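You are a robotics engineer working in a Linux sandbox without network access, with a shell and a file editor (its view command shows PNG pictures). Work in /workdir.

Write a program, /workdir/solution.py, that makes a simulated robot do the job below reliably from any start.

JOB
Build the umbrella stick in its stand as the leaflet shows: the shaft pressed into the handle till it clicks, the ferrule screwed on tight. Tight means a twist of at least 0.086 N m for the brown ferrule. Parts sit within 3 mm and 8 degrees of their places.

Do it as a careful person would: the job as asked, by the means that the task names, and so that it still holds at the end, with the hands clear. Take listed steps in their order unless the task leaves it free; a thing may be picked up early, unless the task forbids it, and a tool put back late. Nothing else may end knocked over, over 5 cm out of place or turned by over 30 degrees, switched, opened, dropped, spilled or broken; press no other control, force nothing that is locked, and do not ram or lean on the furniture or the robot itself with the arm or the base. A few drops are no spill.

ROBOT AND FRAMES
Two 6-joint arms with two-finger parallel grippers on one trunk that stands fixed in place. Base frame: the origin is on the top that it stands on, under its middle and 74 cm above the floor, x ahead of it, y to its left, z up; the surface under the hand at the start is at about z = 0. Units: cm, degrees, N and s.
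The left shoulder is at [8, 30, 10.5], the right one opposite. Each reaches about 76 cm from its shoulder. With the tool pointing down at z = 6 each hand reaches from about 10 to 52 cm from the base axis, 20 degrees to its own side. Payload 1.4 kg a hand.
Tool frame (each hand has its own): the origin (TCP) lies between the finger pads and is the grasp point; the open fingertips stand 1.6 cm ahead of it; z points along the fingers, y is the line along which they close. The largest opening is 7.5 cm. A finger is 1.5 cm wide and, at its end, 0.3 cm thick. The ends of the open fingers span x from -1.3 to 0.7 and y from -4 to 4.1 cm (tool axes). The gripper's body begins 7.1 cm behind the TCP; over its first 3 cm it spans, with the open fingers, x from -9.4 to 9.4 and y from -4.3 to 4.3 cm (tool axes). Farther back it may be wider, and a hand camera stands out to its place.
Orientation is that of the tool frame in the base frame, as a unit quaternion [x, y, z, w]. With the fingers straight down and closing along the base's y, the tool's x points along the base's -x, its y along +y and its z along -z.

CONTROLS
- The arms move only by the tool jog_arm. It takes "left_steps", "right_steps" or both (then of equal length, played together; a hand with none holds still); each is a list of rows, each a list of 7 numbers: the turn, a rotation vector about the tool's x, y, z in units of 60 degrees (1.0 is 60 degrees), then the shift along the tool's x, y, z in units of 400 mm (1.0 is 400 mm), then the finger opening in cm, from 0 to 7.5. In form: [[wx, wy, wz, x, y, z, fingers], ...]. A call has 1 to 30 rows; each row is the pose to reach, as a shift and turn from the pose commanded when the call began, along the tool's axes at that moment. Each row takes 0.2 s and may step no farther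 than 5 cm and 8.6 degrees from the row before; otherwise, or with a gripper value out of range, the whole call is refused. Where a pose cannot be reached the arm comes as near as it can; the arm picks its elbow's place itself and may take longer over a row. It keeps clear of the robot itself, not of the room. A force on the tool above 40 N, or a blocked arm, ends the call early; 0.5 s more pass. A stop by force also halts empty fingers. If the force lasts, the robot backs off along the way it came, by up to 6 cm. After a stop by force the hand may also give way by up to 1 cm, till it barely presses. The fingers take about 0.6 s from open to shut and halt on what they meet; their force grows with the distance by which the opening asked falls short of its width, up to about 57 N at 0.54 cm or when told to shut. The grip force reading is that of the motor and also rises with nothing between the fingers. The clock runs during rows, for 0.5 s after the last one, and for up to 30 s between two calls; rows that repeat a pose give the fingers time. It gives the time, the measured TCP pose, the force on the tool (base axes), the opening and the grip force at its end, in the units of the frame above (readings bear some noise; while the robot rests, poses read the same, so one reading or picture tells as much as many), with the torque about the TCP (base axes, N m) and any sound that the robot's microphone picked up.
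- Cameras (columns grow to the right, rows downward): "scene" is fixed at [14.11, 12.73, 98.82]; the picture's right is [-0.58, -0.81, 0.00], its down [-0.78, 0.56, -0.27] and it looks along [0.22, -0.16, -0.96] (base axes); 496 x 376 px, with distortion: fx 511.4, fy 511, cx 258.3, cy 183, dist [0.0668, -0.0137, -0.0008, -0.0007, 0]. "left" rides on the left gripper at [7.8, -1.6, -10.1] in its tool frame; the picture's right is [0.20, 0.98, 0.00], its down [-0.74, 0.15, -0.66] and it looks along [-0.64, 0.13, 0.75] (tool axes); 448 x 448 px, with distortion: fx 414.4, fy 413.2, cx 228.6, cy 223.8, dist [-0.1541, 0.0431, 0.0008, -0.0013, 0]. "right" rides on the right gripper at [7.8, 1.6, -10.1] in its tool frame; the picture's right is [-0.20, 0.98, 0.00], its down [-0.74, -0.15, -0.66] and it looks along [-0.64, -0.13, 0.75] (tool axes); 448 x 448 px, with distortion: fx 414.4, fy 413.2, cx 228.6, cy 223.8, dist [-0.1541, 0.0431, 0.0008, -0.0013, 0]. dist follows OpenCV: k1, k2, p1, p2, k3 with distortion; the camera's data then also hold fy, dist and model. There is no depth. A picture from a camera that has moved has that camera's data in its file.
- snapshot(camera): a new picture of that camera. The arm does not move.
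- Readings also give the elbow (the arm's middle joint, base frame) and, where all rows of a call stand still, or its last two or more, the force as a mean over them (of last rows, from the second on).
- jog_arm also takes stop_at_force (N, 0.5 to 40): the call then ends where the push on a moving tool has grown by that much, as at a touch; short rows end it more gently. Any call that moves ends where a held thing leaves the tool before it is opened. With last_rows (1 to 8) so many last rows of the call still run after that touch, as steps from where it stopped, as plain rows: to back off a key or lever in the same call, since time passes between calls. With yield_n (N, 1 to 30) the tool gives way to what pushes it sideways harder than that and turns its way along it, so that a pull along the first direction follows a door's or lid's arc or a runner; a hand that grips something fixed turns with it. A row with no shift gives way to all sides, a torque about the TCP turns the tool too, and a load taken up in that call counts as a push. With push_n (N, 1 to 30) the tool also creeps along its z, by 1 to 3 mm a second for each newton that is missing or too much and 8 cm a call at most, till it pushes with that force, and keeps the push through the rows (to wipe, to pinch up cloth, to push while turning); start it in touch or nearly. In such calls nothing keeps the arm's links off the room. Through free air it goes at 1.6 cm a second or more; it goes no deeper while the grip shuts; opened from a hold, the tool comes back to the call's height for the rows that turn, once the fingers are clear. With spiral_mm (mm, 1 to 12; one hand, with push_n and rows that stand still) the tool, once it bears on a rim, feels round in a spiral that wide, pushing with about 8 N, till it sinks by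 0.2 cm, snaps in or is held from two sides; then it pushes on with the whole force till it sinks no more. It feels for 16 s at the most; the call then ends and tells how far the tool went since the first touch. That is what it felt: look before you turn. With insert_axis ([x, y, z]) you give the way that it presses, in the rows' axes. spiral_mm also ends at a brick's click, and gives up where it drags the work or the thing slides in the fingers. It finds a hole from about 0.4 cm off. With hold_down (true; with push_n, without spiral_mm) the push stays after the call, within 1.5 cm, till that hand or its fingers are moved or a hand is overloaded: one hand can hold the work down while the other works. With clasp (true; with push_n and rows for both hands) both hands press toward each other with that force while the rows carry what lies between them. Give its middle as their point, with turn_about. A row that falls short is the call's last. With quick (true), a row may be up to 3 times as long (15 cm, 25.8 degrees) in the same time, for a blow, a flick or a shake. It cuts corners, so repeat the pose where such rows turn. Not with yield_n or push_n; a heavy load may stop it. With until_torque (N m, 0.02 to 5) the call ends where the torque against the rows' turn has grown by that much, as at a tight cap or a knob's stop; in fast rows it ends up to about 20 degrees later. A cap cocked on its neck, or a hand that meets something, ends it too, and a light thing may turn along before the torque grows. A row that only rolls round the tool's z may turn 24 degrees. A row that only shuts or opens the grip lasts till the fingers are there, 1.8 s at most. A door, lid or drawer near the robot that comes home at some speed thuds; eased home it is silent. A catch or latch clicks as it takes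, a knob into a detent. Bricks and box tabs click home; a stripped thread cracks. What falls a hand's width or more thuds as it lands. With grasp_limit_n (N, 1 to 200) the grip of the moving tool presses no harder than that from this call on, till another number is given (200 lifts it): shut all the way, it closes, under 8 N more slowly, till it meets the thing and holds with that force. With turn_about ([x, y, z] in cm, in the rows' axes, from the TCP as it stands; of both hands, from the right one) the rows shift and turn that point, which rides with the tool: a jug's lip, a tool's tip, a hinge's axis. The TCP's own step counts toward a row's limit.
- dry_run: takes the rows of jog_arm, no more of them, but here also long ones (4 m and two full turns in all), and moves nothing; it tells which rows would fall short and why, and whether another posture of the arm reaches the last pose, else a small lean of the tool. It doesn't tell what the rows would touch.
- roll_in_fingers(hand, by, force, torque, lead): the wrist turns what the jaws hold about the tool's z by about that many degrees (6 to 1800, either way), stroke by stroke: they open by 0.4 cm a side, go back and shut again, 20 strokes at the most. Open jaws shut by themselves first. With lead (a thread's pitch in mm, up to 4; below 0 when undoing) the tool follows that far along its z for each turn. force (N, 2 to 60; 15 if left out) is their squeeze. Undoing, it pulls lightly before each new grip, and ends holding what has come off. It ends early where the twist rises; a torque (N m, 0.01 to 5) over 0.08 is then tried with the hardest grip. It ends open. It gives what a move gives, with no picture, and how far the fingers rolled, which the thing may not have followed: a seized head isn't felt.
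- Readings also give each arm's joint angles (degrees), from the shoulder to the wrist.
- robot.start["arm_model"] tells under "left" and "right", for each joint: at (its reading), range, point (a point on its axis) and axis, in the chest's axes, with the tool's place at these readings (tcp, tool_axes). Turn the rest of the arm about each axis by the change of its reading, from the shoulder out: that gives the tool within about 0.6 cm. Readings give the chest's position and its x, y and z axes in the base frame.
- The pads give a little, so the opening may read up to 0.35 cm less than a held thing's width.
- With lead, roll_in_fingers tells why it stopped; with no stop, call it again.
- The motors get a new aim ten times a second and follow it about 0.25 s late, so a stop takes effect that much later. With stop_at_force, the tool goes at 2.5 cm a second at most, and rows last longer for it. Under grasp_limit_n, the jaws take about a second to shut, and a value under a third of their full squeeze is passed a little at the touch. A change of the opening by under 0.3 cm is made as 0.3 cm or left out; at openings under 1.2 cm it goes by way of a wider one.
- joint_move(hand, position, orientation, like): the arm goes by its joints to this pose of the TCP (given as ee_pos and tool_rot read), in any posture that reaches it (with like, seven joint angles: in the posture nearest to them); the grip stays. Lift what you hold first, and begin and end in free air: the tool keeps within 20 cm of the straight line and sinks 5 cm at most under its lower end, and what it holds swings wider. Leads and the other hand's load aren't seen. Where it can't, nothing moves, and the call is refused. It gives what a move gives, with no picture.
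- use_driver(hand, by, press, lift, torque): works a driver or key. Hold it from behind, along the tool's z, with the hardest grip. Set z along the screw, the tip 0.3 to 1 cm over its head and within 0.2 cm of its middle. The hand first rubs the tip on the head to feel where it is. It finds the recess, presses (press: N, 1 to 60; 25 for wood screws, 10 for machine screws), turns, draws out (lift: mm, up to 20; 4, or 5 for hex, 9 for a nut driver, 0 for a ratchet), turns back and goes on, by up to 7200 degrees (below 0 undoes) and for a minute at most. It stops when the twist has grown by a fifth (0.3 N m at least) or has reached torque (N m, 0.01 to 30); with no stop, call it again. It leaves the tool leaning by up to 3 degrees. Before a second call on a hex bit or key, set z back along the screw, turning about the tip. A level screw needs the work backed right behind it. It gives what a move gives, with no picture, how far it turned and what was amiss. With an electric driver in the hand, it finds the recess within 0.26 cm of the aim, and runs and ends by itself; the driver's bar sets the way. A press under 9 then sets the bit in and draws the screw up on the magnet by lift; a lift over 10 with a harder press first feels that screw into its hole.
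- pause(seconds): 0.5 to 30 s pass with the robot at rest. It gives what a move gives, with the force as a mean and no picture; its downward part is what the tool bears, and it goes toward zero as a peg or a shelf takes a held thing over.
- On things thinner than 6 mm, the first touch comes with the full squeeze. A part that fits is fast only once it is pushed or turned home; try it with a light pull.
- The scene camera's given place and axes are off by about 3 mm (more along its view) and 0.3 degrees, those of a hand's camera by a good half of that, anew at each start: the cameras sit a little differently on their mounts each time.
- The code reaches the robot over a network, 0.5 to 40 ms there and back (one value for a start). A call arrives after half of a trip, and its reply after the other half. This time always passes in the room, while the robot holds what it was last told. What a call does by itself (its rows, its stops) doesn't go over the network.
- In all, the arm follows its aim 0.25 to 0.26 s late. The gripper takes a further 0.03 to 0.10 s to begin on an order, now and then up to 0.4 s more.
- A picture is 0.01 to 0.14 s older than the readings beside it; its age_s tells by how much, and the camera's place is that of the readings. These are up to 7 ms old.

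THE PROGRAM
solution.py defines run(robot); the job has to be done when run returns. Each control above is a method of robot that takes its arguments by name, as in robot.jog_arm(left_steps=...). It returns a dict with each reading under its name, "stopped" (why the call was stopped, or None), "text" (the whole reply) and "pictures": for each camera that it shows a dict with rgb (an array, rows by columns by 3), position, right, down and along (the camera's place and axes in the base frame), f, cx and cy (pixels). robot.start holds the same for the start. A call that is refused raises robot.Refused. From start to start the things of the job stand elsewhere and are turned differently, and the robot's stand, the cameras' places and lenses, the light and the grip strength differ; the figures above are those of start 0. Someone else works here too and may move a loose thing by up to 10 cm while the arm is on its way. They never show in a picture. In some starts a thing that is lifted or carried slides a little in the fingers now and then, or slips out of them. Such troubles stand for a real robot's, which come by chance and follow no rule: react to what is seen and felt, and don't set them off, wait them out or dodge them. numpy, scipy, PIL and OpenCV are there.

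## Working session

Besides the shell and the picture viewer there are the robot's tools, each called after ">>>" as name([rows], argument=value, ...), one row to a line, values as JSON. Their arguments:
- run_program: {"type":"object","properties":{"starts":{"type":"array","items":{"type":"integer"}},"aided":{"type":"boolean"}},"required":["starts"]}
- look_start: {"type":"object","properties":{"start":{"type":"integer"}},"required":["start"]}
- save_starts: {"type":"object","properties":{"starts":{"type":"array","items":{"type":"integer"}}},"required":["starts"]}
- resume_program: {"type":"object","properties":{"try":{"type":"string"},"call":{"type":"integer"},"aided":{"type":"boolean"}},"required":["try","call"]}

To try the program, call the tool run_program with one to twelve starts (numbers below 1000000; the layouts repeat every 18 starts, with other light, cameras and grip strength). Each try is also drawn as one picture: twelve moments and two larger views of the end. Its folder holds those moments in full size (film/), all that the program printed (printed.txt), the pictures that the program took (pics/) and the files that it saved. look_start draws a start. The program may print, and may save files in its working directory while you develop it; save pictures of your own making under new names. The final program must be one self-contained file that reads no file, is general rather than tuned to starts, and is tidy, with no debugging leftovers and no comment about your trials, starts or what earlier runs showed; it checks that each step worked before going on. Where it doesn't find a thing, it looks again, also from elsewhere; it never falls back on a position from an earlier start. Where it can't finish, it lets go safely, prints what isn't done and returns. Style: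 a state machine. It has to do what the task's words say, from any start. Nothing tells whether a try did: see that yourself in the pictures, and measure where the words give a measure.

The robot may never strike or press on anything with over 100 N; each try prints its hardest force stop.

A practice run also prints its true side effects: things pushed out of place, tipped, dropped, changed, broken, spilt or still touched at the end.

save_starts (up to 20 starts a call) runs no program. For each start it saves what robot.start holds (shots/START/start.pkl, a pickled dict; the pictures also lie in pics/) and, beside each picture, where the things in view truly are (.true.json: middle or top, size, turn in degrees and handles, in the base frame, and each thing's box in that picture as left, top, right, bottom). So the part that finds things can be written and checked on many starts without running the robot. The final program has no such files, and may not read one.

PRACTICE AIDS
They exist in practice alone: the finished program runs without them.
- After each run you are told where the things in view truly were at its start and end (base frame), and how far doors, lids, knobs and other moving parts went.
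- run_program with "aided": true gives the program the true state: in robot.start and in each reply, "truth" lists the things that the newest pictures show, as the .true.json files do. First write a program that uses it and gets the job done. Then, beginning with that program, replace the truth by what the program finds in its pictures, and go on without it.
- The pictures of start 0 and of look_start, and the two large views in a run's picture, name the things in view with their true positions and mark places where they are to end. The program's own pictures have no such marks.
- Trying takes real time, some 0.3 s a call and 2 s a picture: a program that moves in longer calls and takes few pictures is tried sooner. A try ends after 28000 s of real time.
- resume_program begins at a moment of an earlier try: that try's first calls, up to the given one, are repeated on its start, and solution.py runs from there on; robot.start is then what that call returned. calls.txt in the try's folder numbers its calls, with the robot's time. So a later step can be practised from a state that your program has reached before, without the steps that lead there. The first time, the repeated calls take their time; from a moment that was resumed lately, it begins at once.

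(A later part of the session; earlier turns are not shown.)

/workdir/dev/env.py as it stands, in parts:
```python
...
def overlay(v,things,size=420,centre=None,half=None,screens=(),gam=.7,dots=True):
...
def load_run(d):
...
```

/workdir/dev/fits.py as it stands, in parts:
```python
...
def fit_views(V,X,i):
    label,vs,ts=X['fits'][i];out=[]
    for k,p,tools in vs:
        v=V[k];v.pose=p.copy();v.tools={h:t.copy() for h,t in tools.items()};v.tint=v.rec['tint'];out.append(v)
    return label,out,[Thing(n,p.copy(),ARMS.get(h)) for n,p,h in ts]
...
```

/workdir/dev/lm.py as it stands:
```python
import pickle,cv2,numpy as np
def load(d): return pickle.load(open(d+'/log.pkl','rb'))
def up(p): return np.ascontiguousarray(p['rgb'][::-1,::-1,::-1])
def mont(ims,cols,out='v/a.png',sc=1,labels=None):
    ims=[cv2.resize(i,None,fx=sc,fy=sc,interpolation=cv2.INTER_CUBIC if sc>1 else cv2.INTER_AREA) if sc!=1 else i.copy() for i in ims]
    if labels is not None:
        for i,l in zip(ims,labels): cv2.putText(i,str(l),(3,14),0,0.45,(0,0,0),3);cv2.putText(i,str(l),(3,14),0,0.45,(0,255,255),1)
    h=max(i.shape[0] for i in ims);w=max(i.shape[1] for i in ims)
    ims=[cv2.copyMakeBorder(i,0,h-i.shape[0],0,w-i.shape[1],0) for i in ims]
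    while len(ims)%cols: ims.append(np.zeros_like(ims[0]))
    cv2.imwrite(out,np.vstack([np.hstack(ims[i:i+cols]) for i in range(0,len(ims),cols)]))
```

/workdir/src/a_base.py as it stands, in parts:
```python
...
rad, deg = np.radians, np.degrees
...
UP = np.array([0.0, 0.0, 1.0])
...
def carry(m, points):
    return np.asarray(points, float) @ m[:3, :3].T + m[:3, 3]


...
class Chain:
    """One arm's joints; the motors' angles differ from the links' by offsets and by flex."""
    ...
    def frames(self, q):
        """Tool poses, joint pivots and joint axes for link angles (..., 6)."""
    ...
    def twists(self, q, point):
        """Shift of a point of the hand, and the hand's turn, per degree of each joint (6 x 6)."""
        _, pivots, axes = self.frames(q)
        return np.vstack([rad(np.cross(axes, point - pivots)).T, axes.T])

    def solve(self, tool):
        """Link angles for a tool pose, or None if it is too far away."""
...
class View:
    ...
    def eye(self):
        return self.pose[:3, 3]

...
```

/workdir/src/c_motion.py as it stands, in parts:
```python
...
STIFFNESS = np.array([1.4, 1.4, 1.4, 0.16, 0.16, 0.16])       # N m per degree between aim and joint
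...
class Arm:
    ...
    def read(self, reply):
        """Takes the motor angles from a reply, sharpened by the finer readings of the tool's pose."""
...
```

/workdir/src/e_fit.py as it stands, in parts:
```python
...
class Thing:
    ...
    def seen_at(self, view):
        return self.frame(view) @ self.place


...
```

```bash
cd /workdir; cat dev/env.py dev/fits.py dev/plan_test.py dev/mock.py; cat /tmp/s.py; ls runs | tr '\n' ' '
```

```text
import pickle,json,sys,os,glob,time
import numpy as np,cv2
sys.path.insert(0,'/workdir/dev')
from lm import mont
def source(names=None):
    fs=sorted(glob.glob('/workdir/src/*.py'))
    return [f for f in fs if 'y_debug' not in f and 'z_' not in f]
G=globals()
for f in source(): exec(compile(open(f).read(),f,'exec'),G)
Rig.log=lambda self,*a:print(*a)
Rig.note=lambda *a:None
Rig.keep=lambda *a:None
np.set_printoptions(precision=2,suppress=True,linewidth=170)
class FakeArm:
    def __init__(s,h): s.hand=h
ARMS={h:FakeArm(h) for h in('left','right')}
NAMES=dict(handle='square blue handle',cup='yellow tip cup',spring='buffer spring',runner='slim runner',sleeve='white stop sleeve',notch='top notch',washer='green felt washer',rosette='red rosette',cap='silver top cap',shaft='short shaft',ferrule='brown ferrule')
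def true_thing(T,n):
    t=T[NAMES[n]];return Thing(n,pose([*t['centre'][:2],t['foot_top_z'][0]],spin(2,t['yaw'])))
def overlay(v,things,size=420,centre=None,half=None,screens=(),gam=.7,dots=True):
    C=[contour(v,t,[o for o in (*things,*screens) if o is not t],3.5) for t in things]
    px=v.project(carry(things[0].seen_at(v),things[0].shape.points))
    c=(px.min(0)+px.max(0))/2 if centre is None else v.project(centre);h=half or max(np.ptp(px,axis=0).max()*.62,14);k=size/(2*h)*(-1 if v.hand else 1)
    M=np.array([[k,0,size/2-k*c[0]],[0,k,size/2-k*c[1]]]);im=cv2.warpAffine(np.ascontiguousarray(v.rgb[...,::-1]),M,(size,size),flags=cv2.INTER_CUBIC);im=(255*(im/255.)**gam).astype(np.uint8)
    if dots:
      for P,p,n,rim in C:
        for a,r in zip(p*k+M[:,2],rim): cv2.circle(im,tuple((a*16).astype(int)),16,(0,255,0) if r else (255,0,255),-1,cv2.LINE_AA,4)
    return im
def load_run(d):
    d=glob.glob(f'/workdir/runs/{d}*')[0] if not d.startswith('/') else d
    start,V,extra=pickle.load(open(d+'/views.pkl','rb'));out=[]
    for i,r in enumerate(V):
        v=View(dict(r['pic'],rgb=cv2.imdecode(r['jpg'],1)));v.given=v.pose.copy();v.pose=r['pose'].copy();v.tag=r['tag'];v.hand=r['hand'];v.arms=r['arms'];v.index=i;v.call=r['call'];v.rec=r
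        v.tools={h:a['tool'].copy() for h,a in r['arms'].items()};v.openings={h:a['opening'] for h,a in r['arms'].items()};v.arm=ARMS.get(v.hand)
        if v.hand: v.opening=r['arms'][v.hand]['opening'];v.motors=r['arms'][v.hand]['q'];v.slack=r['arms'][v.hand]['slack']
        out.append(v)
    return start,out,extra
def show(v): return np.ascontiguousarray(v.rgb[::-1,::-1,::-1] if v.hand else v.rgb[...,::-1])
def section(v,c,half=2.2,z0=-.5,z1=6,ppc=70,grid=True):
    """picture resampled on the vertical plane through c facing the camera"""
    c=np.array(c,float);d=unit(np.r_[(c-v.eye)[:2],0]);r=np.cross(d,UP)
    U,Z=np.meshgrid(np.arange(-half,half,1/ppc),np.arange(z1,z0,-1/ppc))
    P=np.r_[c[:2],0]+U[...,None]*r+Z[...,None]*UP;px=v.project(P).astype(np.float32)
    im=cv2.remap(v.rgb[...,::-1].copy(),px[...,0],px[...,1],cv2.INTER_LANCZOS4)
    im=(255*(im/255.)**.65).astype(np.uint8)
    if grid:
        for z in np.arange(np.ceil(z0*2)/2,z1,.5):
            y=int((z1-z)*ppc)
            for u in np.arange(np.ceil(-half*2)/2,half,.5): cv2.circle(im,(int((u+half)*ppc),y),1,(255,255,0),-1)
            if z%1==0: cv2.putText(im,'%d'%z,(0,y+4),0,.4,(255,255,0),1)
    return im
def recal(start,V,**kw):
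    arms=[Arm(h,start) for h in('left','right')];A={a.hand:a for a in arms};C=[v for v in V if v.tag=='cal']
    for v in V:
        if v.hand:
            v.arm=A[v.hand]
            if v.arm.mount is None: v.arm.mount=v.arms[v.hand]['mount']
    return arms,C
def repose(arms,V):
    for v in V:
        v.tools={a.hand:a.chain.frames(a.chain.links(v.arms[a.hand]['q'])+v.arms[a.hand]['slack'])[0] for a in arms}
        if v.hand: v.pose=v.tools[v.hand]@v.arm.mount
def procr(A,B):
    a,b=A.mean(0),B.mean(0);R=Rotation.align_vectors(B-b,A-a)[0].as_matrix();return pose(b-R@a,R)
def load_shot(n):
    s=pickle.load(open(f'/workdir/shots/{n}/start.pkl','rb'));T={t['name']:t for t in json.load(open(f'/workdir/shots/{n}/pics/000_scene.true.json'))['things']}
    v=View(s['pictures']['scene']);v.hand=None;arms=[Arm(h,s) for h in('left','right')];v.tools={a.hand:a.tool for a in arms};v.openings={a.hand:7.5 for a in arms}
    return s,v,T
SHOTS=sorted(int(d) for d in os.listdir('/workdir/shots'))
def prepared(d):
    s,V,T=load_run(d);T=T.get('T',T);arms,C=recal(s,V);fn=f'/tmp/{d}.pairs'
    if not os.path.exists(fn): pickle.dump(match_views(C),open(fn,'wb'))
    spots=adjust_arms(arms,C,pickle.load(open(fn,'rb')))
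    for h in (None,'left','right'):
        t=table_tint([v for v in V if v.hand==h][:9])
        for v in V:
            if v.hand==h: v.tint=t*[1,1,h is None]
    ok=lambda p:(p[:,0]<50)&(abs(p[:,1])<32)
    fx=[hunt(V[0],'stand',ok,True,0,3)[0][1]]+[t for _,t in hunt(V[0],'board',ok,True,0,3)[:2]]
    for t in fx: fit(V[:1],{t:[1,1,1e-3,1e-3,1e-3,5]})
    ch=level_arms(arms,C,fx);repose(arms,V)
    return s,V,T,arms,fx,ch,carry(ch,spots)
def trued(d):
    """run with views aligned to truth by the parts"""
    s,V,T=load_run(d);T=T.get('T',T);arms,C=recal(s,V);fn=f'/tmp/{d}.pairs'
    if not os.path.exists(fn): pickle.dump(match_views(C),open(fn,'wb'))
    adjust_arms(arms,C,pickle.load(open(fn,'rb')));repose(arms,V)
    for h in (None,'left','right'):
        t=table_tint([v for v in V if v.hand==h][:9])
        for v in V:
            if v.hand==h: v.tint=t*[1,1,h is None]
    P=[];Q=[]
    for n in('handle','cup','washer','rosette','cap','sleeve','ferrule'):
        t=true_thing(T,n);p0=t.place[:3,3].copy();U=[v for v in V if v.hand and norm(v.eye-p0)<38]
        sc,U=locate(U,t,(1.3,1.3,1.3))
        if len(U)>2 and sc>.4: fit(U,{t:[1,1,1,.01,.01,5]});P.append(t.place[:3,3]);Q.append(p0)
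    M=procr(np.array(P),np.array(Q))
    for a in arms: a.chain.base,a.chain.footing=carry(M,a.chain.base),M[:3,:3]
    repose(arms,V);return s,V,T,arms,M
def top(v,c,z,half,ppc,yaw=0,stepg=1):
    X,Y=np.meshgrid(np.arange(half,-half,-1/ppc),np.arange(half,-half,-1/ppc),indexing='ij');P=np.stack([X,Y,0*X+z],-1)@spin(2,yaw).T+[c[0],c[1],0];px=v.project(P).astype(np.float32)
    im=cv2.remap(v.rgb[...,::-1].copy(),px[...,0],px[...,1],cv2.INTER_CUBIC)
    for x in np.arange(-int(half),half,stepg):
        for y in np.arange(-int(half),half,stepg): cv2.circle(im,(int((half-y)*ppc),int((half-x)*ppc)),2 if x==y==0 else 1,(0,0,255),-1)
    return im
def load_survey(d):
    s,V,X=load_run(d)
    for i,(p,t,tint) in X.get('poses',{}).items(): V[i].pose,V[i].tools,V[i].tint=p,t,tint
    class R: start=s
    rig=Rig(R);b=Bench(rig);rig.wall=X.get('wall')
    for k,(n,p) in X.get('things',{}).items(): b.note(k,Thing(n,p))
    b.views=[v for v in V if v.hand];b.scenes=[v for v in V if not v.hand]
    for v in b.scenes:
        for a in rig.arms: a.q=v.arms[a.hand]['q']
        v.balls=[b.covering(a) for a in rig.arms]
    return b,V,X

def resurvey(d):
    """offline: calibration and finding on the stored pictures"""
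    s,V,X=load_run(d)
    class R: start=s
    rig=Rig(R);b=Bench(rig);A={a.hand:a for a in rig.arms};b.scenes=[v for v in V if not v.hand and v.tag=='']
    for v in b.scenes:
        v.pose=v.given
        for a in rig.arms: a.q=v.arms[a.hand]['q']
        v.balls=[b.covering(a) for a in rig.arms]
    H=[v for v in V if v.hand and v.tag in('cal','look')]
    for v in H: v.arm=A[v.hand]
    b.find_fixtures();b.views=[v for v in H if v.tag=='cal'];b.park=lambda *a:None;b.vantage=lambda *a,**k:(0,None);b.look=lambda *a,**k:False
    G['calibration_tour']=lambda *a:[];b.calibrate();later=[v for v in H if v.tag!='cal'];repose(rig.arms,later)
    for v in later: v.tint=rig.tints[v.hand]
    b.views+=later;return b,V,X
def report(b,T):
    N=[n for n in NAMES if n in b.things and NAMES[n] in T];P=np.array([T[NAMES[n]]['centre'] for n in N]);Q=np.array([middle_of(b.things[n]) for n in N]);g=norm(P-Q,axis=1)<3.5
    M=procr(Q[g],P[g]);print('RESULT frame',turn_of(M[:3,:3]),*['%s %s %d/%d'%(n[:4],(10*(carry(M,q)-p)).round().astype(int),angle_between(b.things[n].place[:3,2],UP),T[NAMES[n]]['tilt']) for n,p,q in zip(N,P,Q)],'MISSING',[n for n in NAMES if n not in b.things])
"""fits.py RUN i j k ... [-n] : overlays of recorded fits"""
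exec(open('/workdir/dev/env.py').read())
def fit_views(V,X,i):
    label,vs,ts=X['fits'][i];out=[]
    for k,p,tools in vs:
        v=V[k];v.pose=p.copy();v.tools={h:t.copy() for h,t in tools.items()};v.tint=v.rec['tint'];out.append(v)
    return label,out,[Thing(n,p.copy(),ARMS.get(h)) for n,p,h in ts]
if __name__=='__main__':
    a=sys.argv[1:];dots='-n' not in a;full='-f' in a
    half=float(a[a.index('-h')+1]) if '-h' in a else None
    if half: i=a.index('-h');a=a[:i]+a[i+2:]
    a=[x for x in a if x[0]!='-'];s,V,X=load_run(a[0]);ims=[];L=[]
    for i in map(int,a[1:]):
        label,vs,ts=fit_views(V,X,i)
        for v in vs:
            c=v.eye+20*v.pose[:3,2] if full else (ts[0].seen_at(v)[:3,3] if half else None)
            ims.append(overlay(v,ts,420,c,224 if full else half,dots=dots));L.append(f'{i} {label} {v.hand} v{v.index}')
    mont(ims,4,labels=L)
exec(open('/workdir/dev/env.py').read())
def truth_bench(n):
    s,v,T=load_shot(n)
    class R: start=s
    rig=Rig(R);b=Bench(rig);rig.log=lambda *a:None;b.scenes=[v];v.balls=[b.covering(a) for a in rig.arms]
    c=lambda k:np.array(T[NAMES[k]]['centre'])
    v.tint=table_tint([v]);st=hunt(v,'stand',lambda p:(p[:,0]<48)&(abs(p[:,1])<12),lambda *a:0.,True,2)[0][1];b.note('stand',Thing('stand',pose(st.place[:3,3])))
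    for k,p,q,ang in(('board 1','washer','cap',heading([13,6])),('board 2','shaft','rosette',0)):
        if NAMES[p] not in T or NAMES[q] not in T: return None
        R_=spin(2,heading(c(p)-c(q))-ang);b.note(k,Thing('board',pose((c(p)-R_@[6.5,3,0])*[1,1,0],R_)))
    b.note('holder',Thing('holder',pose([*c('shaft')[:2],.9])))
    for k in PARTS:
        if NAMES[k] not in T: continue
        t=T[NAMES[k]];R_=spin(2,t['yaw'])@spin(0,t['tilt'])
        b.note(k,Thing(k,pose(c(k)-R_@SHAPES[k].middle,R_)))
    x=st.place[0,3]+25.6 if st.place[0,3]>32 else 57.5
    rig.wall=pose([60.6 if st.place[0,3]>32 else 55.6,0,13.3],np.c_[[0,-1,0],[.5,0,.866],[-.866,0,.5]]),26
    b.find_clutter();return rig,b
if __name__=='__main__':
  for n in (map(int,sys.argv[1:]) if sys.argv[1:] else range(18)):
    r=truth_bench(n)
    if r is None: print(n,'hidden');continue
    rig,b=r;P=Planner(rig,b);o=[];t0=time.time();done=[]
    for k in PARTS:
        if k in b.things:
            g,room=P.grasp(b.things[k])
            if g is None: g2,room=P.grasp(b.things[k],False);o.append('%s:%s'%(k.upper(),'aside%.1f'%room if g2 else 'NONE'))
            else: o.append('%s:%s%.0f/%.1f'%(k[:3],g.arm.hand[0],lean_of(g.hold),min(room,2)))
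        b.forget(k);done.append(k);rig.obstacles['stick']=[p for m in done for p in footprint(Thing(m,b.things['stand'].place@pose(UP*PARTS[m].seat)))]
    print(n,'%.0fs'%(time.time()-t0),*o)
import pickle,json,sys,numpy as np,os
from scipy.spatial.transform import Rotation as Rot
class Mock:
    class Refused(Exception): pass
    def __init__(s,G,n):
        s.G=G;s.start=pickle.load(open(f'/workdir/shots/{n}/start.pkl','rb'));s.start['truth']=json.load(open(f'/workdir/shots/{n}/pics/000_scene.true.json'))['things']
        s.ch={h:G['Chain'](h,s.start) for h in('left','right')};s.q={h:np.delete(s.start[h+'_joint angles'],2) for h in s.ch};s.T={h:s.ch[h].frames(s.q[h])[0] for h in s.ch};s.g={h:7.5 for h in s.ch};s.t=0
    def rep(s):
        o=dict(stopped=None,text='',t=s.t,pictures={})
        for h,c in s.ch.items():
            T=c.frames(s.q[h])[0];o.update({h+'_joint angles':np.insert(s.q[h],2,0).round(1),h+'_ee_pos':T[:3,3].round(2),h+'_tool_rot':Rot.from_matrix(T[:3,:3]).as_quat().round(3),h+'_grip_width':s.g[h],h+'_force':[0,0,0],h+'_torque':[0,0,0],h+'_grip_force':0})
        return o
    def jog_arm(s,left_steps=None,right_steps=None,**kw):
        G=s.G
        for h,rows in(('left',left_steps),('right',right_steps)):
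            if not rows: continue
            T0=s.T[h];assert len(rows)<=30
            for r in rows:
                T=T0@G['pose'](np.array(r[3:6])*40,G['turn'](np.array(r[:3])*60));D=G['inverse'](s.T[h])@T
                if np.linalg.norm(D[:3,3])>5 or np.linalg.norm(G['turn_of'](D[:3,:3]))>8.6: raise s.Refused(f'step {D[:3,3]} {G["turn_of"](D[:3,:3])}')
                s.T[h]=T;a=s.ch[h].solve(T);s.q[h]=np.clip(s.q[h],a-G['FRICTION'],a+G['FRICTION']);s.g[h]=r[6];s.t+=.2
        s.t+=.5;return s.rep()
    def joint_move(s,hand,position,orientation):
        s.T[hand]=s.G['pose'](position,Rot.from_quat(orientation).as_matrix());return s.rep()
    def dry_run(s,**k): return dict(text='')
    def snapshot(s,camera):
        p=dict(s.start['pictures'][camera])
        if camera!='scene':
            G=s.G;M=G['inverse'](s.ch[camera].frames(np.delete(s.start[camera+'_joint angles'],2))[0])@G['View'](p).pose;T=s.ch[camera].frames(s.q[camera])[0]@M
            p.update(position=T[:3,3],right=T[:3,0],down=T[:3,1],along=T[:3,2])
        return dict(pictures={camera:p})
if __name__=='__main__':
    os.makedirs('/tmp/mock',exist_ok=True);os.chdir('/tmp/mock')
    G={};exec(compile(open('/workdir/solution.py').read(),'/workdir/solution.py','exec'),G)
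    G['match_views']=lambda v:[];G['adjust_arms']=lambda *a:[]
    m=Mock(G,int(sys.argv[1]));G['run'](m);print(m.t,len(G['VIEWS']))
exec(open('/workdir/dev/fits.py').read().split("if __name__")[0])
import copy
def stroke(length,angle):
    k=np.zeros((length,length),np.uint8);d=(length//2*np.array([np.cos(rad(angle)),np.sin(rad(angle))])).round().astype(int)
    return cv2.line(k,tuple(map(int,length//2-d)),tuple(map(int,length//2+d)),1)
def ribbing(view,angle,L):
    g=np.log(cv2.GaussianBlur(view.rgb.astype(np.float32).mean(2),(0,0),.7)+30)
    a,b=stroke(L,angle),stroke(2*L-3,angle)
    t=cv2.morphologyEx(g,cv2.MORPH_CLOSE,a)-cv2.morphologyEx(g,cv2.MORPH_OPEN,a)
    t=cv2.morphologyEx(t,cv2.MORPH_OPEN,b)
    return t**2/(t**2+.07**2)
ims=[]
for d,nm in(('014_start2','sleeve'),('014_start3','spring'),('014_start6','spring'),('014_start9','spring')):
    s,V,X=load_run(d);I=[i for i,f in enumerate(X['fits']) if f[2][0][0]==nm];row=[]
    for i in (I[0],I[3],I[4]):
        l,vs,ts=fit_views(V,X,i)
        for v in vs:
            p=v.project(carry(ts[0].seen_at(v),[0*UP,UP]));w=copy.copy(v);L=int(norm(p[1]-p[0])*.45)//2*2+1
            w.rgb=np.dstack([(255*ribbing(v,heading(p[1]-p[0]),L)).astype(np.uint8)]*3)
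            row.append(overlay(w,ts,300,carry(ts[0].seen_at(v),UP*1.),45,dots=False,gam=1))
    ims+=row
mont(ims,5)
002_start7 003_start1 004_start1 006_start2 006_start3 006_start6 007_start1 007_start19 007_start37 008_start1 008_start2 009_start1 009_start2 010_start13 010_start14 010_start17 010_start7 011_start0 011_start11 011_start12 011_start13 011_start14 011_start3 011_start4 011_start7 011_start8 012_start2 012_start6 013_start6 014_start2 014_start3 014_start6 014_start9 015_start6 
```

```bash
cd /workdir; cut -c1-250 runs/014_start6/log.txt | sed -n '1,400p' | grep -v '^\[.*REPLY None \[.taken' | awk 'NR>45' | head -150
```

```text
[103 207s] check 39 [([35.0, -0.5, 3.6], 0, 92.0)]
[103 207s] == NEXT handle
[103 207s] == PICK shaft
[103 207s] grasp right True lean 57 world 57 az 48 room 3.87 open 2.5 [44.27 19.45  0.9 ]
[106 217s] glance 6 0.53 [-0.1   0.11 -0.03] [-0.76  0.94 -0.67] [([44.3, 18.5, 9.7], 0, -94.0)]
[108 220s] glance 7 0.51 [ 0.05 -0.1   0.19] [-0.19 -0.17 -2.55] [([44.3, 18.5, 9.7], 0, -94.0)]
[115 229s] gripped 0.68 53.4
[117 232s] lifted 8 0.68 0.57 [0. 0. 0.] [0. 0. 0.] [([44.4, 18.6, 13.3], 1, -94.0)]
[117 232s] == INSERT shaft
[122 243s] measure 9 held [-0.11 -0.01  0.16] [-0.2 -2.1 -0. ] target [-0.06 -0.03  0.02] [-0.44 -0.03] [0.8 0.8 0.8 0.5] rel [0.16 0.08 6.13] tilt 1.1 [([35.0, -0.5, 15.6], 1, -93.0)]
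[122 243s] settle 0 2.0
[126 246s] measure 10 held [-0.04 -0.02  0.09] [-0.  -0.1 -0.2] target [0.1  0.07 0.04] [-0.21 -0.14] [0.8 0.8 0.8 0.5] rel [-0.    0.06  6.01] tilt 1.1 [([34.9, -0.4, 15.5], 1, -93.0)]
[127 248s] sank 1.57 of 1.3 dq [ 0.07  2.21 -0.06  0.08  0.11  0.  ] [-1.4 -1.1  0.9]
[129 248s] measure 11 held [-0.15 -0.03  0.14] [ 0.2 -0.8 -0. ] target [ 0.09  0.02 -0.03] [-1.74 -0.49] [0.8 0.8 0.7 0.5] rel [0.07 0.03 4.51] tilt 1.8 [([35.0, -0.3, 14.0], 2, -93.0)]
[132 251s] measure 12 held [-0.08 -0.01  0.04] [ 0.2 -0.2  0.1] target [ 0.02  0.05 -0.01] [-0.47 -1.07] [0.8 0.8 0.6 0.5] rel [0.09 0.04 3.38] tilt 1.4 [([34.9, -0.5, 12.8], 1, -93.0)]
[133 253s] == PRESS shaft
[133 253s] press pose [ 43.79  -2.17 122.28   7.72  88.5   -0.18] 2.1287462841301332
[134 255s] press pose [43.78  6.79 98.2  37.87 88.49 -0.21] 2.361435299191662
[135 260s] press pose [43.78 17.54 80.37 57.   88.48 -0.22] 3.1924831912632827
[136 264s] press pose [43.79 31.99 58.14 77.83 88.49 -0.24] 2.735309276222508
[141 271s] regripped 0.65 [([35.1, -0.4, 12.7], 1, -93.0)]
[141 271s] per newton [ 0.    0.29  0.19  0.14 -0.    0.  ]
[143 272s] 6 dq [ 0.06  0.13 -0.    0.06 -0.03  0.02] moved [-0.    0.01 -0.02] [-0.3 -0.7  4.2] [([35.1, -0.4, 12.7], 1, -93.0)]
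[145 274s] 9 dq [ 0.06  0.17 -0.01  0.12  0.04  0.02] moved [-0.    0.01 -0.05] [-0.9 -1.2  6.6] [([35.1, -0.4, 12.7], 1, -93.0)]
[147 275s] 12 dq [0.04 0.23 0.03 0.17 0.07 0.01] moved [-0.02 -0.01 -0.11] [-0.9 -1.3  9. ] [([35.1, -0.4, 12.6], 1, -93.0)]
[149 276s] 15 dq [0.08 0.25 0.12 0.17 0.17 0.02] moved [-0.03 -0.04 -0.16] [-1.8 -2.1 13.3] [([35.1, -0.4, 12.6], 1, -93.0)]
[150 277s] REPLY None ['heard: snap']
[151 277s] 18 dq [-0.06  0.32  0.22 -0.02  0.16 -0.01] moved [-0.03 -0.03 -0.26] [-1.7 -0.5 16.5] [([35.1, -0.3, 12.5], 1, -93.0)]
[153 278s] 21 dq [-0.04  0.33  0.3  -0.02  0.25  0.  ] moved [-0.03 -0.07 -0.3 ] [ 0.4  0.5 18.7] [([35.1, -0.3, 12.5], 1, -93.0)]
[155 280s] 24 dq [-0.01  0.36  0.43  0.06  0.28 -0.  ] moved [-0.05 -0.1  -0.39] [-0.5 -0.4 20.4] [([35.1, -0.3, 12.5], 1, -93.0)]
[157 281s] 27 dq [0.01 0.75 0.23 0.39 0.27 0.01] moved [-0.09 -0.15 -0.61] [-2.3 -1.5 23.9] [([35.2, -0.3, 12.5], 1, -93.0)]
[159 282s] 30 dq [0.12 1.33 0.13 0.59 0.35 0.  ] moved [-0.09 -0.17 -0.98] [-0.4 -0.9 25.4] [([35.2, -0.3, 12.5], 1, -93.0)]
[165 297s] == CHECK shaft
[167 297s] check 63 [([35.0, -0.5, 12.6], 0, -92.0)]
[167 297s] == NEXT shaft
[167 297s] == PICK cup
[167 297s] grasp left True lean 38 world 38 az -37 room 1.56 open 5.5 [48.34  4.44 -0.03]
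[170 306s] glance 13 0.83 [-0.1  -0.08 -0.06] [-0.71  0.07  1.82] [([48.0, 3.3, 0.9], 0, -74.0)]
[172 309s] glance 14 0.82 [-0.05 -0.1   0.03] [0.14 0.63 0.26] [([48.0, 3.3, 0.9], 0, -74.0)]
[178 316s] settle 5 1.2
[180 318s] gripped 3.74 9.6
[182 321s] lifted 15 3.74 0.68 [0. 0. 0.] [0. 0. 0.] [([48.0, 3.3, 5.7], 1, -74.0)]
[182 321s] == THREAD cup
[187 332s] measure 16 held [ 0.04  0.03 -0.1 ] [-0.2  0.6  0.1] target [0.04 0.   0.18] [-0.03 -0.22] [0.9 0.6 0.9 0.7] rel [ 0.11  0.21 18.  ] tilt 0.6 [([35.1, -0.3, 22.4], 0, -83.0)]
[187 332s] settle 0 2.6
[195 340s] settle 8 0.6
[197 340s] measure 17 held [ 0. -0. -0.] [ 0.1  0.  -0.1] target [0.12 0.09 0.36] [-0.23 -0.4 ] [0.9 0.7 0.8 0.8] rel [-0.09  0.03 17.43] tilt 0.9 [([34.9, -0.5, 22.2], 0, -84.0)]
[197 340s] settle 0 1.4
[205 346s] measure 18 held [-0.01  0.    0.02] [-0.  -0.2 -0.1] target [-0.01 -0.06 -0.01] [-0.1  -0.19] [0.9 0.7 0.9 0.8] rel [-0.05  0.06 17.71] tilt 0.4 [([34.9, -0.5, 22.4], 1, -84.0)]
[206 348s] sank 1.01 of 1.0 dq [ 0.05  1.43  0.1  -0.11  0.11  0.01] [-1.6  1.   0.5]
[208 348s] measure 19 held [ 0.02 -0.01 -0.03] [ 0.2  0.2 -0.1] target [0.06 0.1  0.04] [-0.39 -0.66] [0.9 0.7 0.8 0.8] rel [ 0.14 -0.06 16.67] tilt 1.8 [([35.1, -0.7, 21.4], 1, -84.0)]
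[211 353s] measure 20 held [-0.02 -0.    0.03] [-0.1 -0.3 -0. ] target [-0.11 -0.11 -0.03] [ 0.29 -0.27] [0.8 0.5 0.8 0.8] rel [ 0.09  0.13 13.71] tilt 0.7 [([35.2, -0.4, 18.4], 1, -84.0)]
[212 354s] sank 1.35 of 1.2 dq [-0.05  1.9   0.17 -0.13 -0.13  0.04] [-2.9  1.6  0. ]
[214 354s] measure 21 held [-0.  0. -0.] [-0.2 -0.1 -0.2] target [-0.05 -0.18  0.  ] [1.44 0.57] [0.8 0.6 0.9 0.8] rel [ 0.05 -0.01 12.37] tilt 2.6 [([35.4, -0.5, 17.1], 2, -84.0)]
[217 360s] measure 22 held [ 0.  0. -0.] [-0.1  0.1 -0. ] target [0.07 0.02 0.09] [ 1.21 -0.67] [0.7 0.6 0.8 0. ] rel [-0.05  0.04  6.96] tilt 1.3 [([35.2, -0.6, 11.8], 1, -84.0)]
[219 364s] == CHECK cup
[221 364s] check 82 [([35.0, -0.5, 7.3], 0, -83.0)]
[221 364s] == NEXT cup
[221 364s] == PICK spring
[221 364s] grasp right True lean 38 world 40 az 63 room 1.76 open 2.9 [19.24 17.04 -0.24]
[224 372s] glance 23 0.73 [0.02 0.07 0.11] [ 1.31 -0.54  0.61] [([19.3, 16.6, 1.3], 0, 97.0)]
[226 375s] glance 24 0.65 [0.05 0.01 0.09] [ 1.89 -1.44 -0.47] [([19.3, 16.6, 1.3], 0, 97.0)]
[232 383s] settle 5 1.7
[234 385s] gripped 1.19 8.1
[236 388s] lifted 25 1.19 0.47 [0. 0. 0.] [0. 0. 0.] [([19.4, 16.5, 5.7], 2, 96.0)]
[236 388s] == THREAD spring
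[241 400s] measure 26 held [ 0.14  0.   -0.33] [-0.  10.1 -0. ] target [-0.05 -0.05 -0.04] [ 0.13 -0.05] [0.7 0.7 0.5 0.6] rel [-0.25  0.01 18.33] tilt 10.4 [([34.8, -0.5, 22.9], 6, 80.0)]
[241 400s] settle 0 5.3
[248 411s] measure 27 held [ 0.07  0.01 -0.1 ] [-0.1  2.9  0.2] target [0.04 0.07 0.14] [0.13 0.07] [0.5 0.8 0.4 0.6] rel [-0.22 -0.25 17.59] tilt 4.3 [([34.9, -0.7, 22.4], 3, 79.0)]
[248 411s] settle 0 3.1
[252 415s] measure 28 held [ 0.02 -0.06 -0.  ] [ 0.2  0.6 -0.1] target [0.06 0.05 0.34] [-0.11 -0.12] [0.6 0.8 0.4 0.5] rel [-0.07 -0.19 17.59] tilt 2.3 [([34.9, -0.6, 22.7], 6, 79.0)]
[252 415s] settle 0 1.6
[255 417s] measure 29 held [-0.08  0.02  0.09] [ 0.1 -1.8 -0.1] target [-0.05  0.07  0.01] [ 0.01 -0.17] [0.7 0.8 0.4 0.5] rel [ 0.04 -0.03 17.87] tilt 1.0 [([35.0, -0.6, 23.0], 7, 79.0)]
[256 419s] sank 1.32 of 1.0 dq [ 0.1   2.03 -0.18  0.17  0.22  0.01] [-2.3 -2.1 -2. ]
[258 419s] measure 30 held [-0.09 -0.02  0.13] [-0.4 -0.9  0.3] target [0.04 0.02 0.03] [0.65 0.37] [0.6 0.8 0.2 0.6] rel [ 0.21  0.14 16.51] tilt 0.8 [([35.3, -0.3, 21.7], 6, 79.0)]
[261 422s] measure 31 held [-0.3  -0.07  0.44] [ 0.1  1.2 -0.2] target [ 0.06 -0.11  0.02] [1.12 1.14] [0.6 0.8 0.4 0.4] rel [ 0.99  0.73 16.08] tilt 4.2 [([35.7, 0.1, 21.3], 9, 79.0)]
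[262 424s] sank -0.03 of 1.2 dq [-0.05  1.   -0.19 -1.98  0.02  0.07] [-2.5 -2.3  0.9]
[264 424s] measure 32 held [ 0.02  0.02 -0.14] [-0.3 -0.4  0.4] target [ 0.06  0.01 -0.1 ] [2.4  2.75] [0.6 0.7 0.4 0.4] rel [ 1.08  0.8  16.34] tilt 7.8 [([36.3, 0.7, 21.3], 10, 79.0)]
[267 429s] measure 33 held [-0.08 -0.16 -0.14] [ 0.7  0.8 -0.9] target [-0.43 -0.28  0.02] [3.12 2.2 ] [0.4 0.6 0.  0. ] rel [0.57 0.22 6.85] tilt 2.1 [([35.0, -0.6, 12.5], 3, 77.0)]
[269 433s] == CHECK spring
[271 433s] check 103 [([35.0, -0.6, 8.0], 0, 77.0)]
[271 433s] == NEXT spring
[271 433s] == PICK runner
[271 433s] grasp right True lean 38 world 38 az 18 room 3.79 open 4.0 [ 50.05 -15.73  -0.22]
[274 441s] glance 34 0.67 [-0.04  0.19 -0.01] [-0.03  0.3   1.08] [([49.1, -16.7, 2.2], 0, -132.0)]
[276 444s] glance 35 0.73 [0.02 0.   0.03] [-0.15 -0.21  0.48] [([49.1, -16.7, 2.2], 0, -132.0)]
[279 448s] gripped 2.14 14.3
[281 452s] lifted 36 2.14 0.77 [0. 0. 0.] [0. 0. 0.] [([48.9, -16.7, 6.9], 0, -132.0)]
[281 452s] == THREAD runner
[286 463s] measure 37 held [ 0.02 -0.01 -0.13] [-0.9  4.2  0.5] target [ 0.14 -0.04  0.07] [-0.04  0.25] [0.6 0.8 0.7 0.7] rel [-0.32 -0.01 18.19] tilt 4.6 [([34.7, -0.5, 23.9], 0, -105.0)]
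[286 463s] settle 0 2.4
[294 473s] settle 8 0.8
[296 473s] measure 38 held [0.   0.   0.02] [-0.2  0.5  0.1] target [-0.03  0.1   0.28] [0.03 0.08] [0.6 0.9 0.6 0.7] rel [-0.07 -0.06 17.63] tilt 1.2 [([34.9, -0.6, 23.6], 4, -105.0)]
[297 475s] sank 1.03 of 1.0 dq [ 0.07  1.56 -0.12  0.11  0.1  -0.  ] [-1.9 -1.6 -1.4]
[299 475s] measure 39 held [-0.01 -0.02 -0.01] [ 0.1 -0.3 -0.3] target [0.01 0.02 0.05] [0.25 0.31] [0.6 0.8 0.7 0.7] rel [ 0.07  0.03 16.57] tilt 2.1 [([35.1, -0.4, 22.6], 3, -105.0)]
[302 481s] measure 40 held [ 0.01  0.   -0.02] [0.1 0.1 0. ] target [ 0.02 -0.08  0.01] [-0.11  0.19] [0.7 0.7 0.7 0.6] rel [-0.06  0.08 13.91] tilt 0.7 [([34.9, -0.5, 19.9], 4, -105.0)]
[303 483s] sank 0.49 of 1.2 dq [ 0.21  0.99 -0.12 -0.52  0.22 -0.  ] [-1.2 -2.5  1.9]
[305 483s] measure 41 held [ 0.03 -0.   -0.04] [-0.   0.2 -0.2] target [ 0.15  0.   -0.09] [0.   1.05] [0.6 0.7 0.6 0.6] rel [-0.01  0.07 13.53] tilt 0.6 [([35.1, -0.2, 19.5], 4, -105.0)]
[308 489s] measure 42 held [-0.04 -0.1   0.14] [ 0.9 -0.7 -0.6] target [-0.18 -0.02 -0.19] [1.22 1.45] [0.5 0.5 0.3 0.3] rel [1.06 0.78 8.97] tilt 7.0 [([35.6, 0.0, 14.9], 5, -103.0)]
[310 493s] == CHECK runner
[312 493s] check 120 [([35.0, -0.5, 11.5], 0, -93.0)]
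[312 493s] == NEXT runner
[312 493s] == PICK sleeve
[312 493s] grasp left True lean 38 world 38 az -59 room 1.90 open 3.1 [27.9  -8.32  0.07]
[315 500s] glance 43 0.85 [-0.04 -0.12  0.1 ] [-0.41 -0.13 -0.62] [([27.5, -8.9, 1.1], 0, 2.0)]
[317 503s] glance 44 0.82 [ 0.05  0.04 -0.  ] [-0.02  0.25  0.57] [([27.5, -8.9, 1.1], 0, 2.0)]
[321 509s] gripped 1.26 13.5
[323 513s] lifted 45 1.26 0.59 [0. 0. 0.] [0. 0. 0.] [([27.5, -8.8, 5.7], 0, 2.0)]
[323 513s] == THREAD sleeve
[328 524s] measure 46 held [ 0.04  0.06 -0.07] [-0.8  2.4  0.6] target [-0.05 -0.09  0.12] [-0.02  0.08] [0.8 0.7 0.8 0.6] rel [ 0.14  0.08 18.07] tilt 2.7 [([35.1, -0.5, 22.5], 1, 16.0)]
[328 524s] settle 0 2.7
[334 529s] measure 47 held [ 0.    0.01 -0.  ] [-0.6  0.1  0.5] target [0.1  0.15 0.05] [-0.33 -0.3 ] [0.7 0.7 0.8 0.6] rel [-0.04  0.07 17.92] tilt 0.8 [([34.9, -0.5, 22.5], 2, 17.0)]
[335 531s] sank 0.87 of 1.0 dq [-0.02  1.32  0.01 -0.08  0.02  0.  ] [-1.5  0.5  0.6]
[337 531s] measure 48 held [-0.05 -0.03  0.07] [ 0.8 -0.5 -0.5] target [ 0.03 -0.04  0.37] [-0.19 -0.38] [0.8 0.6 0.6 0.6] rel [ 0.09 -0.13 16.67] tilt 1.4 [([35.1, -0.7, 21.6], 1, 17.0)]
[340 536s] measure 49 held [-0.04 -0.01  0.07] [ 0.5 -0.5 -0.4] target [ 0.02 -0.17  0.03] [-0.19  0.01] [0.8 0.6 0.6 0.5] rel [ 0.12  0.06 13.75] tilt 0.5 [([35.1, -0.5, 18.7], 1, 17.0)]
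[341 538s] sank 0.36 of 1.2 dq [-0.06  0.88  0.03 -0.98 -0.02  0.1 ] [-2.3  2.1  0.9]
[343 538s] measure 50 held [ 0.03 -0.01 -0.05] [ 0.2 -0.2 -0. ] target [ 0.13 -0.11 -0.08] [ 0.38 -0.54] [0.7 0.6 0.6 0.5] rel [ 0.16 -0.   13.5 ] tilt 1.2 [([35.5, -0.8, 18.4], 1, 17.0)]
[346 540s] measure 51 held [ 0.05  0.03 -0.11] [-0.2  3.4  0.1] target [ 0.18 -0.09 -0.12] [ 0.62 -1.38] [0.6 0.4 0.6 0.2] rel [ 1.   -0.71 13.58] tilt 3.0 [([36.5, -1.8, 18.5], 0, 17.0)]
[348 545s] == CHECK sleeve
[350 545s] check 137 [([35.0, -0.5, 14.8], 0, 40.0)]
[350 545s] == NEXT sleeve
[350 545s] == PICK notch
[350 545s] grasp right True lean 38 world 36 az 44 room 1.32 open 4.1 [24.01 -4.15 -0.37]
[353 553s] glance 52 0.62 [0.21 0.05 0.26] [ 0.11  0.14 -0.  ] [([23.5, -4.6, 0.7], 0, -107.0)]
[355 556s] glance 53 0.64 [-0.04  0.05 -0.01] [0.17 0.09 0.57] [([23.5, -4.6, 0.7], 0, -107.0)]
[358 561s] gripped 2.28 10.9
[360 565s] lifted 54 2.28 0.61 [0. 0. 0.] [0. 0. 0.] [([23.5, -4.6, 5.8], 0, -107.0)]
[360 565s] == THREAD notch
[365 576s] measure 55 held [ 0.04 -0.01 -0.21] [ 0.1 -0.6 -0.1] target [0.37 0.34 0.24] [-1.07 -1.14] [0.7 0.7 0.8 0.4] rel [-0.11  0.04 18.06] tilt 1.2 [([34.9, -0.5, 22.4], 1, -106.0)]
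[365 576s] settle 0 2.1
[372 581s] measure 56 held [-0.03 -0.01  0.04] [-0.2  0.1  0.2] target [0.14 0.19 0.17] [-1.58 -1.48] [0.6 0.7 0.7 0.4] rel [-0.03 -0.14 17.57] tilt 1.4 [([34.9, -0.7, 22.0], 2, -106.0)]
[372 581s] settle 0 1.9
[377 584s] measure 57 held [ 0.03  0.02 -0.05] [-0.1 -0.1  0.1] target [-0.01 -0.01  0.09] [-1.95 -1.73] [0.7 0.7 0.8 0.4] rel [-0.01 -0.01 17.75] tilt 1.3 [([34.9, -0.6, 22.3], 2, -106.0)]
[378 586s] sank 0.81 of 1.0 dq [-0.04  1.24 -0.09  0.07 -0.   -0.01] [-0.8 -1.1  0.7]
[380 586s] measure 58 held [ 0.01 -0.03 -0.03] [ 0.3 -0.1 -0.3] target [-0.05 -0.   -0.03] [-1.68 -1.62] [0.6 0.7 0.8 0.4] rel [ 0.09  0.06 16.97] tilt 2.0 [([35.1, -0.4, 21.5], 1, -106.0)]
[383 591s] measure 59 held [-0.03  0.01  0.05] [-0.3  6.1  0.1] target [-0.02 -0.15  0.02] [-0.68  0.12] [0.6 0.6 0.8 0.4] rel [ 0.5   0.39 15.95] tilt 0.7 [([35.7, 0.2, 20.6], 1, -106.0)]
[385 595s] == CHECK notch
[387 595s] check 152 [([35.0, -0.5, 18.0], 0, -106.0)]
[387 595s] == NEXT notch
[387 595s] == PICK washer
[387 595s] grasp left True lean 38 world 38 az -58 room 1.54 open 4.5 [ 38.52 -13.84   1.88]
[390 603s] glance 60 0.75 [ 0.04  0.09 -0.07] [-0.06  0.58  0.26] [([37.8, -14.7, 2.1], 0, -86.0)]
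[392 606s] glance 61 0.8 [ 0.   -0.04  0.07] [-0.39  0.09  0.18] [([37.8, -14.7, 2.1], 0, -86.0)]
[396 611s] gripped 2.72 8.7
[398 614s] lifted 62 2.72 0.62 [0. 0. 0.] [0. 0. 0.] [([37.8, -14.5, 6.0], 2, -86.0)]
[398 614s] == THREAD washer
[403 625s] measure 63 held [-0.03  0.02 -0.07] [-1.   0.   0.7] target [-0.02 -0.04  0.34] [ 0.18 -0.11] [0.9 0.4 0.8 0.4] rel [ 0.01 -0.08 17.71] tilt 1.3 [([35.0, -0.6, 21.5], 2, -73.0)]
[403 625s] settle 0 2.0
[411 633s] settle 8 0.7
[413 633s] measure 64 held [ 0.07  0.   -0.09] [-0.1  0.2  0.1] target [ 0.29 -0.2   0.05] [-1.21  0.8 ] [0.9 0.4 0.9 0.3] rel [ 0.    0.04 17.9 ] tilt 1.7 [([34.9, -0.4, 21.7], 0, -72.0)]
```

```bash
cd /workdir
grep -h "gripped 0\.[67]" runs/01[234]*/log.txt; grep -h -B1 snap runs/014*/log.txt | cut -c1-150; cat > /tmp/a.py <<'E'
exec(open('/workdir/dev/env.py').read())
s,V,X=load_run('015_start6');S=dict(X['states']);A=X['aims']
s0=pickle.load(open('/workdir/shots/6/start.pkl','rb'));ch=Chain('right',s0)
rows=[]
for c in sorted(A):
    h,aim,o=A[c]
    if c<573: continue
    q,F,T,w,g=S[c][h];qp=S[c-1][h][0] if c-1 in S else None
    tool,p,ax=ch.frames(q)
    J=ch.twists(q,np.array([35.6,0.2,21.5]));v=np.linalg.solve(J,[0,0,0,0,0,-1])
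    if qp is not None and w<2 and abs(q-qp).max()>5:
        Jt=ch.twists(q,tool[:3,3]);tau=deg(Jt[:3]).T@F/100+Jt[3:].T@T
        rows.append((v@(STIFFNESS*(aim-q)),-v@tau,g,*(aim-q),*tau))
R=np.array(rows);print(np.c_[R[:,0].reshape(-1,3),R[:,1].reshape(-1,3),R[:,2].reshape(-1,3).mean(1)].round(3))
for j in range(6):
    print(j,np.linalg.lstsq(np.c_[R[:,3+j],np.tile(np.eye(3),(len(R)//3,1))],R[:,9+j],rcond=None)[0].round(3), R[:,3+j].std().round(2))
E
sed -i 's/precision=2/precision=3/' /tmp/a.py; python3 /tmp/a.py
```

```text
[121 230s] gripped 0.65 52.6
[106 216s] gripped 0.67 54.8
[143 268s] regripped 0.66 [([35.1, 4.5, 12.7], 0, -113.0)]
[124 257s] gripped 0.67 52.9
[169 315s] regripped 0.67 [([30.2, -0.4, 12.7], 2, -80.0)]
[115 229s] gripped 0.68 53.4
[141 271s] regripped 0.65 [([35.1, -0.4, 12.7], 1, -93.0)]
[115 236s] gripped 0.67 58.6
[153 287s] regripped 0.65 [([35.1, -0.3, 12.7], 2, -109.0)]
[149 272s] 12 dq [ 0.02  0.18  0.22 -0.04 -0.03  0.02] moved [-0.04  0.01 -0.14] [-0.4 -0.7  9.3] [([35.1, 4.5, 12.7], 0, -113.0)]
[150 273s] REPLY None ['heard: snap']
--
[179 321s] 18 dq [ 0.04  0.22  0.41 -0.12 -0.19 -0.09] moved [-0.07 -0.   -0.28] [ 0.3  0.5 15. ] [([30.2, -0.4, 12.6], 2, -80.0)]
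[180 322s] REPLY None ['heard: snap']
--
[149 276s] 15 dq [0.08 0.25 0.12 0.17 0.17 0.02] moved [-0.03 -0.04 -0.16] [-1.8 -2.1 13.3] [([35.1, -0.4, 12.6], 1, -93.0)]
[150 277s] REPLY None ['heard: snap']
--
[161 291s] 15 dq [ 0.04  0.17  0.19  0.02  0.14 -0.11] moved [ 0.   -0.03 -0.15] [-1.3 -0.7 12.2] [([35.1, -0.3, 12.6], 2, -109.0)]
[162 292s] REPLY None ['heard: snap']
[[-0.88 -0.86 -2.95  0.1   0.08  0.07  6.6 ]
 [-1.01 -0.83 -2.    0.12  0.07  0.04  5.23]
 [-0.65 -0.95 -0.96  0.09  0.07  0.03  6.37]
 [-0.85 -0.72 -1.43  0.12  0.03  0.04  5.27]
 [-0.95 -0.82 -2.24  0.11  0.05  0.04  5.23]
 [-0.84 -0.77 -1.28  0.1   0.06  0.03  5.4 ]
 [-0.91 -0.93 -1.5   0.11  0.03  0.05  5.53]
 [-0.79 -0.76 -2.12  0.11  0.09  0.05  5.37]
 [-0.69 -0.47 -1.76  0.09  0.04  0.07  5.07]
 [-0.69 -0.79 -2.    0.1   0.08  0.05  5.63]
 [-0.92 -0.81 -1.4   0.09  0.08  0.02  5.1 ]
 [-0.83 -0.69 -2.6   0.08  0.08  0.05  5.33]
 [-1.02 -0.71 -1.54  0.1   0.06  0.05  5.23]
 [-0.66 -0.86 -2.12  0.07  0.06  0.07  5.47]
 [-0.98 -0.69 -0.75  0.1   0.07  0.07  5.17]
 [-0.98 -0.84 -1.21  0.12  0.06  0.05 13.7 ]
 [-0.91 -0.44 -1.95  0.14  0.13  0.11 11.9 ]
 [-0.97 -0.66 -1.76  0.15  0.1   0.12  9.6 ]
 [-1.07 -0.57 -1.19  0.13  0.07  0.12 15.83]
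 [-1.25 -0.64 -1.58  0.18  0.13  0.12 19.97]
 [-1.29 -0.54 -0.48  0.17  0.16  0.18 24.67]
 [-0.98 -0.79 -1.84  0.16  0.18  0.23 31.03]
 [-1.21 -0.88 -1.06  0.26  0.22  0.21 37.1 ]
 [-1.31 -0.9  -1.74  0.4   0.34  0.28 53.1 ]]
0 [ 0.13 -1.58  1.93  2.19] 0.12
1 [ 0.07 -1.27 -0.21 -0.41] 0.97
2 [-0.09 -0.68  0.22  0.37] 0.87
3 [-0.04 -0.01  0.39  0.69] 0.83
4 [-0.    0.63 -0.73 -0.8 ] 0.22
5 [ 0.15 -0.09  0.22  0.27] 0.34
```

```bash
cd /workdir; ls runs/014_start9 | head -30 | tr '\n' ' '; echo; grep -n -A12 "THREAD spring" runs/014_start9/log.txt | cut -c1-250; grep -h "sank" runs/014*/log.txt | cut -c1-100 | awk '{print $4,$6}' | tr '\n' ';'
```

```text
calls.txt ck_0007_CALIBRATE_None.pkl ck_0075_NEXT_None.pkl ck_0075_PICK_handle.pkl ck_0088_SEAT_handle.pkl ck_0104_CHECK_handle.pkl ck_0106_NEXT_handle.pkl ck_0106_PICK_shaft.pkl ck_0117_INSERT_shaft.pkl ck_0145_PRESS_shaft.pkl ck_0177_CHECK_shaft.pkl ck_0179_NEXT_shaft.pkl ck_0179_PICK_cup.pkl ck_0192_THREAD_cup.pkl ck_0215_CHECK_cup.pkl ck_0217_NEXT_cup.pkl ck_0217_PICK_spring.pkl ck_0231_THREAD_spring.pkl ck_0281_CHECK_spring.pkl ck_0283_NEXT_spring.pkl ck_0283_PICK_runner.pkl ck_0294_THREAD_runner.pkl ck_0327_CHECK_runner.pkl ck_0329_NEXT_runner.pkl ck_0329_PICK_sleeve.pkl ck_0339_THREAD_sleeve.pkl ck_0362_CHECK_sleeve.pkl ck_0364_NEXT_sleeve.pkl ck_0364_PICK_notch.pkl ck_0378_THREAD_notch.pkl 
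108:[231 393s] == THREAD spring
109-[236 407s] measure 27 held [-0.17  0.06  0.18] [-0.5 -0.2  0.3] target [ 0.19 -0.06  0.17] [-0.27 -0.06] [0.7 0.5 0.4 0.9] rel [ 0.27 -0.03 17.68] tilt 0.6 [([35.1, -0.4, 22.8], 9, 41.0)]
110-[236 407s] settle 0 3.4
111-[240 409s] measure 28 held [-0.06  0.02  0.1 ] [ 0.   0.6 -0. ] target [-0.08  0.08  0.18] [-0.18 -0.03] [0.7 0.6 0.1 0.9] rel [ 0.12 -0.07 17.5 ] tilt 1.5 [([34.8, -0.3, 22.8], 10, 41.0)]
112-[240 409s] settle 0 1.4
113-[245 412s] measure 29 held [-0.14  0.01  0.17] [-0.4 -4.2  0.2] target [-0.17  0.02  0.19] [-0.38 -0.15] [0.7 0.6 0.1 0.9] rel [ 0.29 -0.12 17.52] tilt 3.2 [([34.7, -0.2, 23.1], 9, 41.0)]
114-[245 412s] settle 0 2.8
115-[252 418s] measure 30 held [-0.08  0.05  0.23] [-0.2  2.5  0.1] target [-0.18  0.03  0.17] [-0.15 -0.05] [0.7 0.5 0.1 0.9] rel [ 0.18 -0.05 17.54] tilt 1.0 [([34.4, 0.1, 23.5], 11, 41.0)]
116-[252 418s] settle 0 1.6
117-[259 422s] measure 31 held [ 0.12 -0.03 -0.24] [ 0.4  2.5 -0.3] target [ 0.06  0.04 -0.08] [-0.05  0.1 ] [0.8 0.5 0.1 0.9] rel [-0.38  0.12 18.06] tilt 3.6 [([34.0, 0.1, 23.8], 11, 41.0)]
118-[259 422s] settle 0 1.9
119-[267 431s] settle 8 2.9
120-[268 433s] sank 0.93 of 1.0 dq [ 0.01  0.86  0.67 -0.01  0.08  0.  ] [-1.3  0.1  0.5]
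0.68 0.9;1.29 1.3;1.05 1.0;1.13 1.2;1.17 1.0;1.15 1.2;0.95 1.0;1.19 1.2;0.97 1.0;1.12 1.2;1.03 1.0;1.06 1.0;1.12 1.0;0.99 1.0;0.72 1.0;0.61 0.9;1.36 1.3;1.04 1.0;0.94 1.2;1.15 1.0;-0.05 1.2;0.94 1.0;1.04 1.2;0.93 1.0;0.44 1.2;0.53 1.0;0.91 1.0;0.82 1.0;0.96 1.0;0.9 1.0;0.86 0.9;1.57 1.3;1.01 1.0;1.35 1.2;1.32 1.0;-0.03 1.2;1.03 1.0;0.49 1.2;0.87 1.0;0.36 1.2;0.81 1.0;1.2 1.0;1.05 1.0;1.37 1.0;1.05 1.0;0.83 0.9;1.48 1.3;1.01 1.0;1.43 1.2;0.93 1.0;0.81 1.2;0.93 1.0;0.45 1.2;0.81 1.0;0.49 1.2;0.94 1.0;0.92 1.0;0.97 1.0;0.9 1.0;0.72 1.0;
```

```bash
cd /workdir; cat > /tmp/b.py <<'E'
exec(open('/workdir/dev/fits.py').read().split("if __name__")[0])
ims=[];L=[]
for d,nm in(('014_start2','sleeve'),('014_start3','spring'),('014_start6','spring'),('014_start9','spring')):
    s,V,X=load_run(d);I=[i for i,f in enumerate(X['fits']) if f[2][0][0]==nm];print(d,I)
    for i in (I[0],I[1],I[2],I[3]):
        l,vs,ts=fit_views(V,X,i)
        for v in vs:
            ims.append(overlay(v,ts,300,carry(ts[0].seen_at(v),UP*1.),55,dots=False,gam=.8));L.append(f'{d[4:]} {i} {l} {v.hand}')
mont(ims,5,labels=L)
E
python3 /tmp/b.py
```

```text
014_start2 [46, 47, 48, 49, 50, 51, 52, 53, 54, 55, 56, 57]
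014_start3 [25, 26, 27, 28, 29, 30, 31, 32, 33, 34]
014_start6 [23, 24, 25, 26, 27, 28, 29, 30, 31, 32, 33]
014_start9 [24, 25, 26, 27, 28, 29, 30, 31, 32, 33, 34, 35]
```

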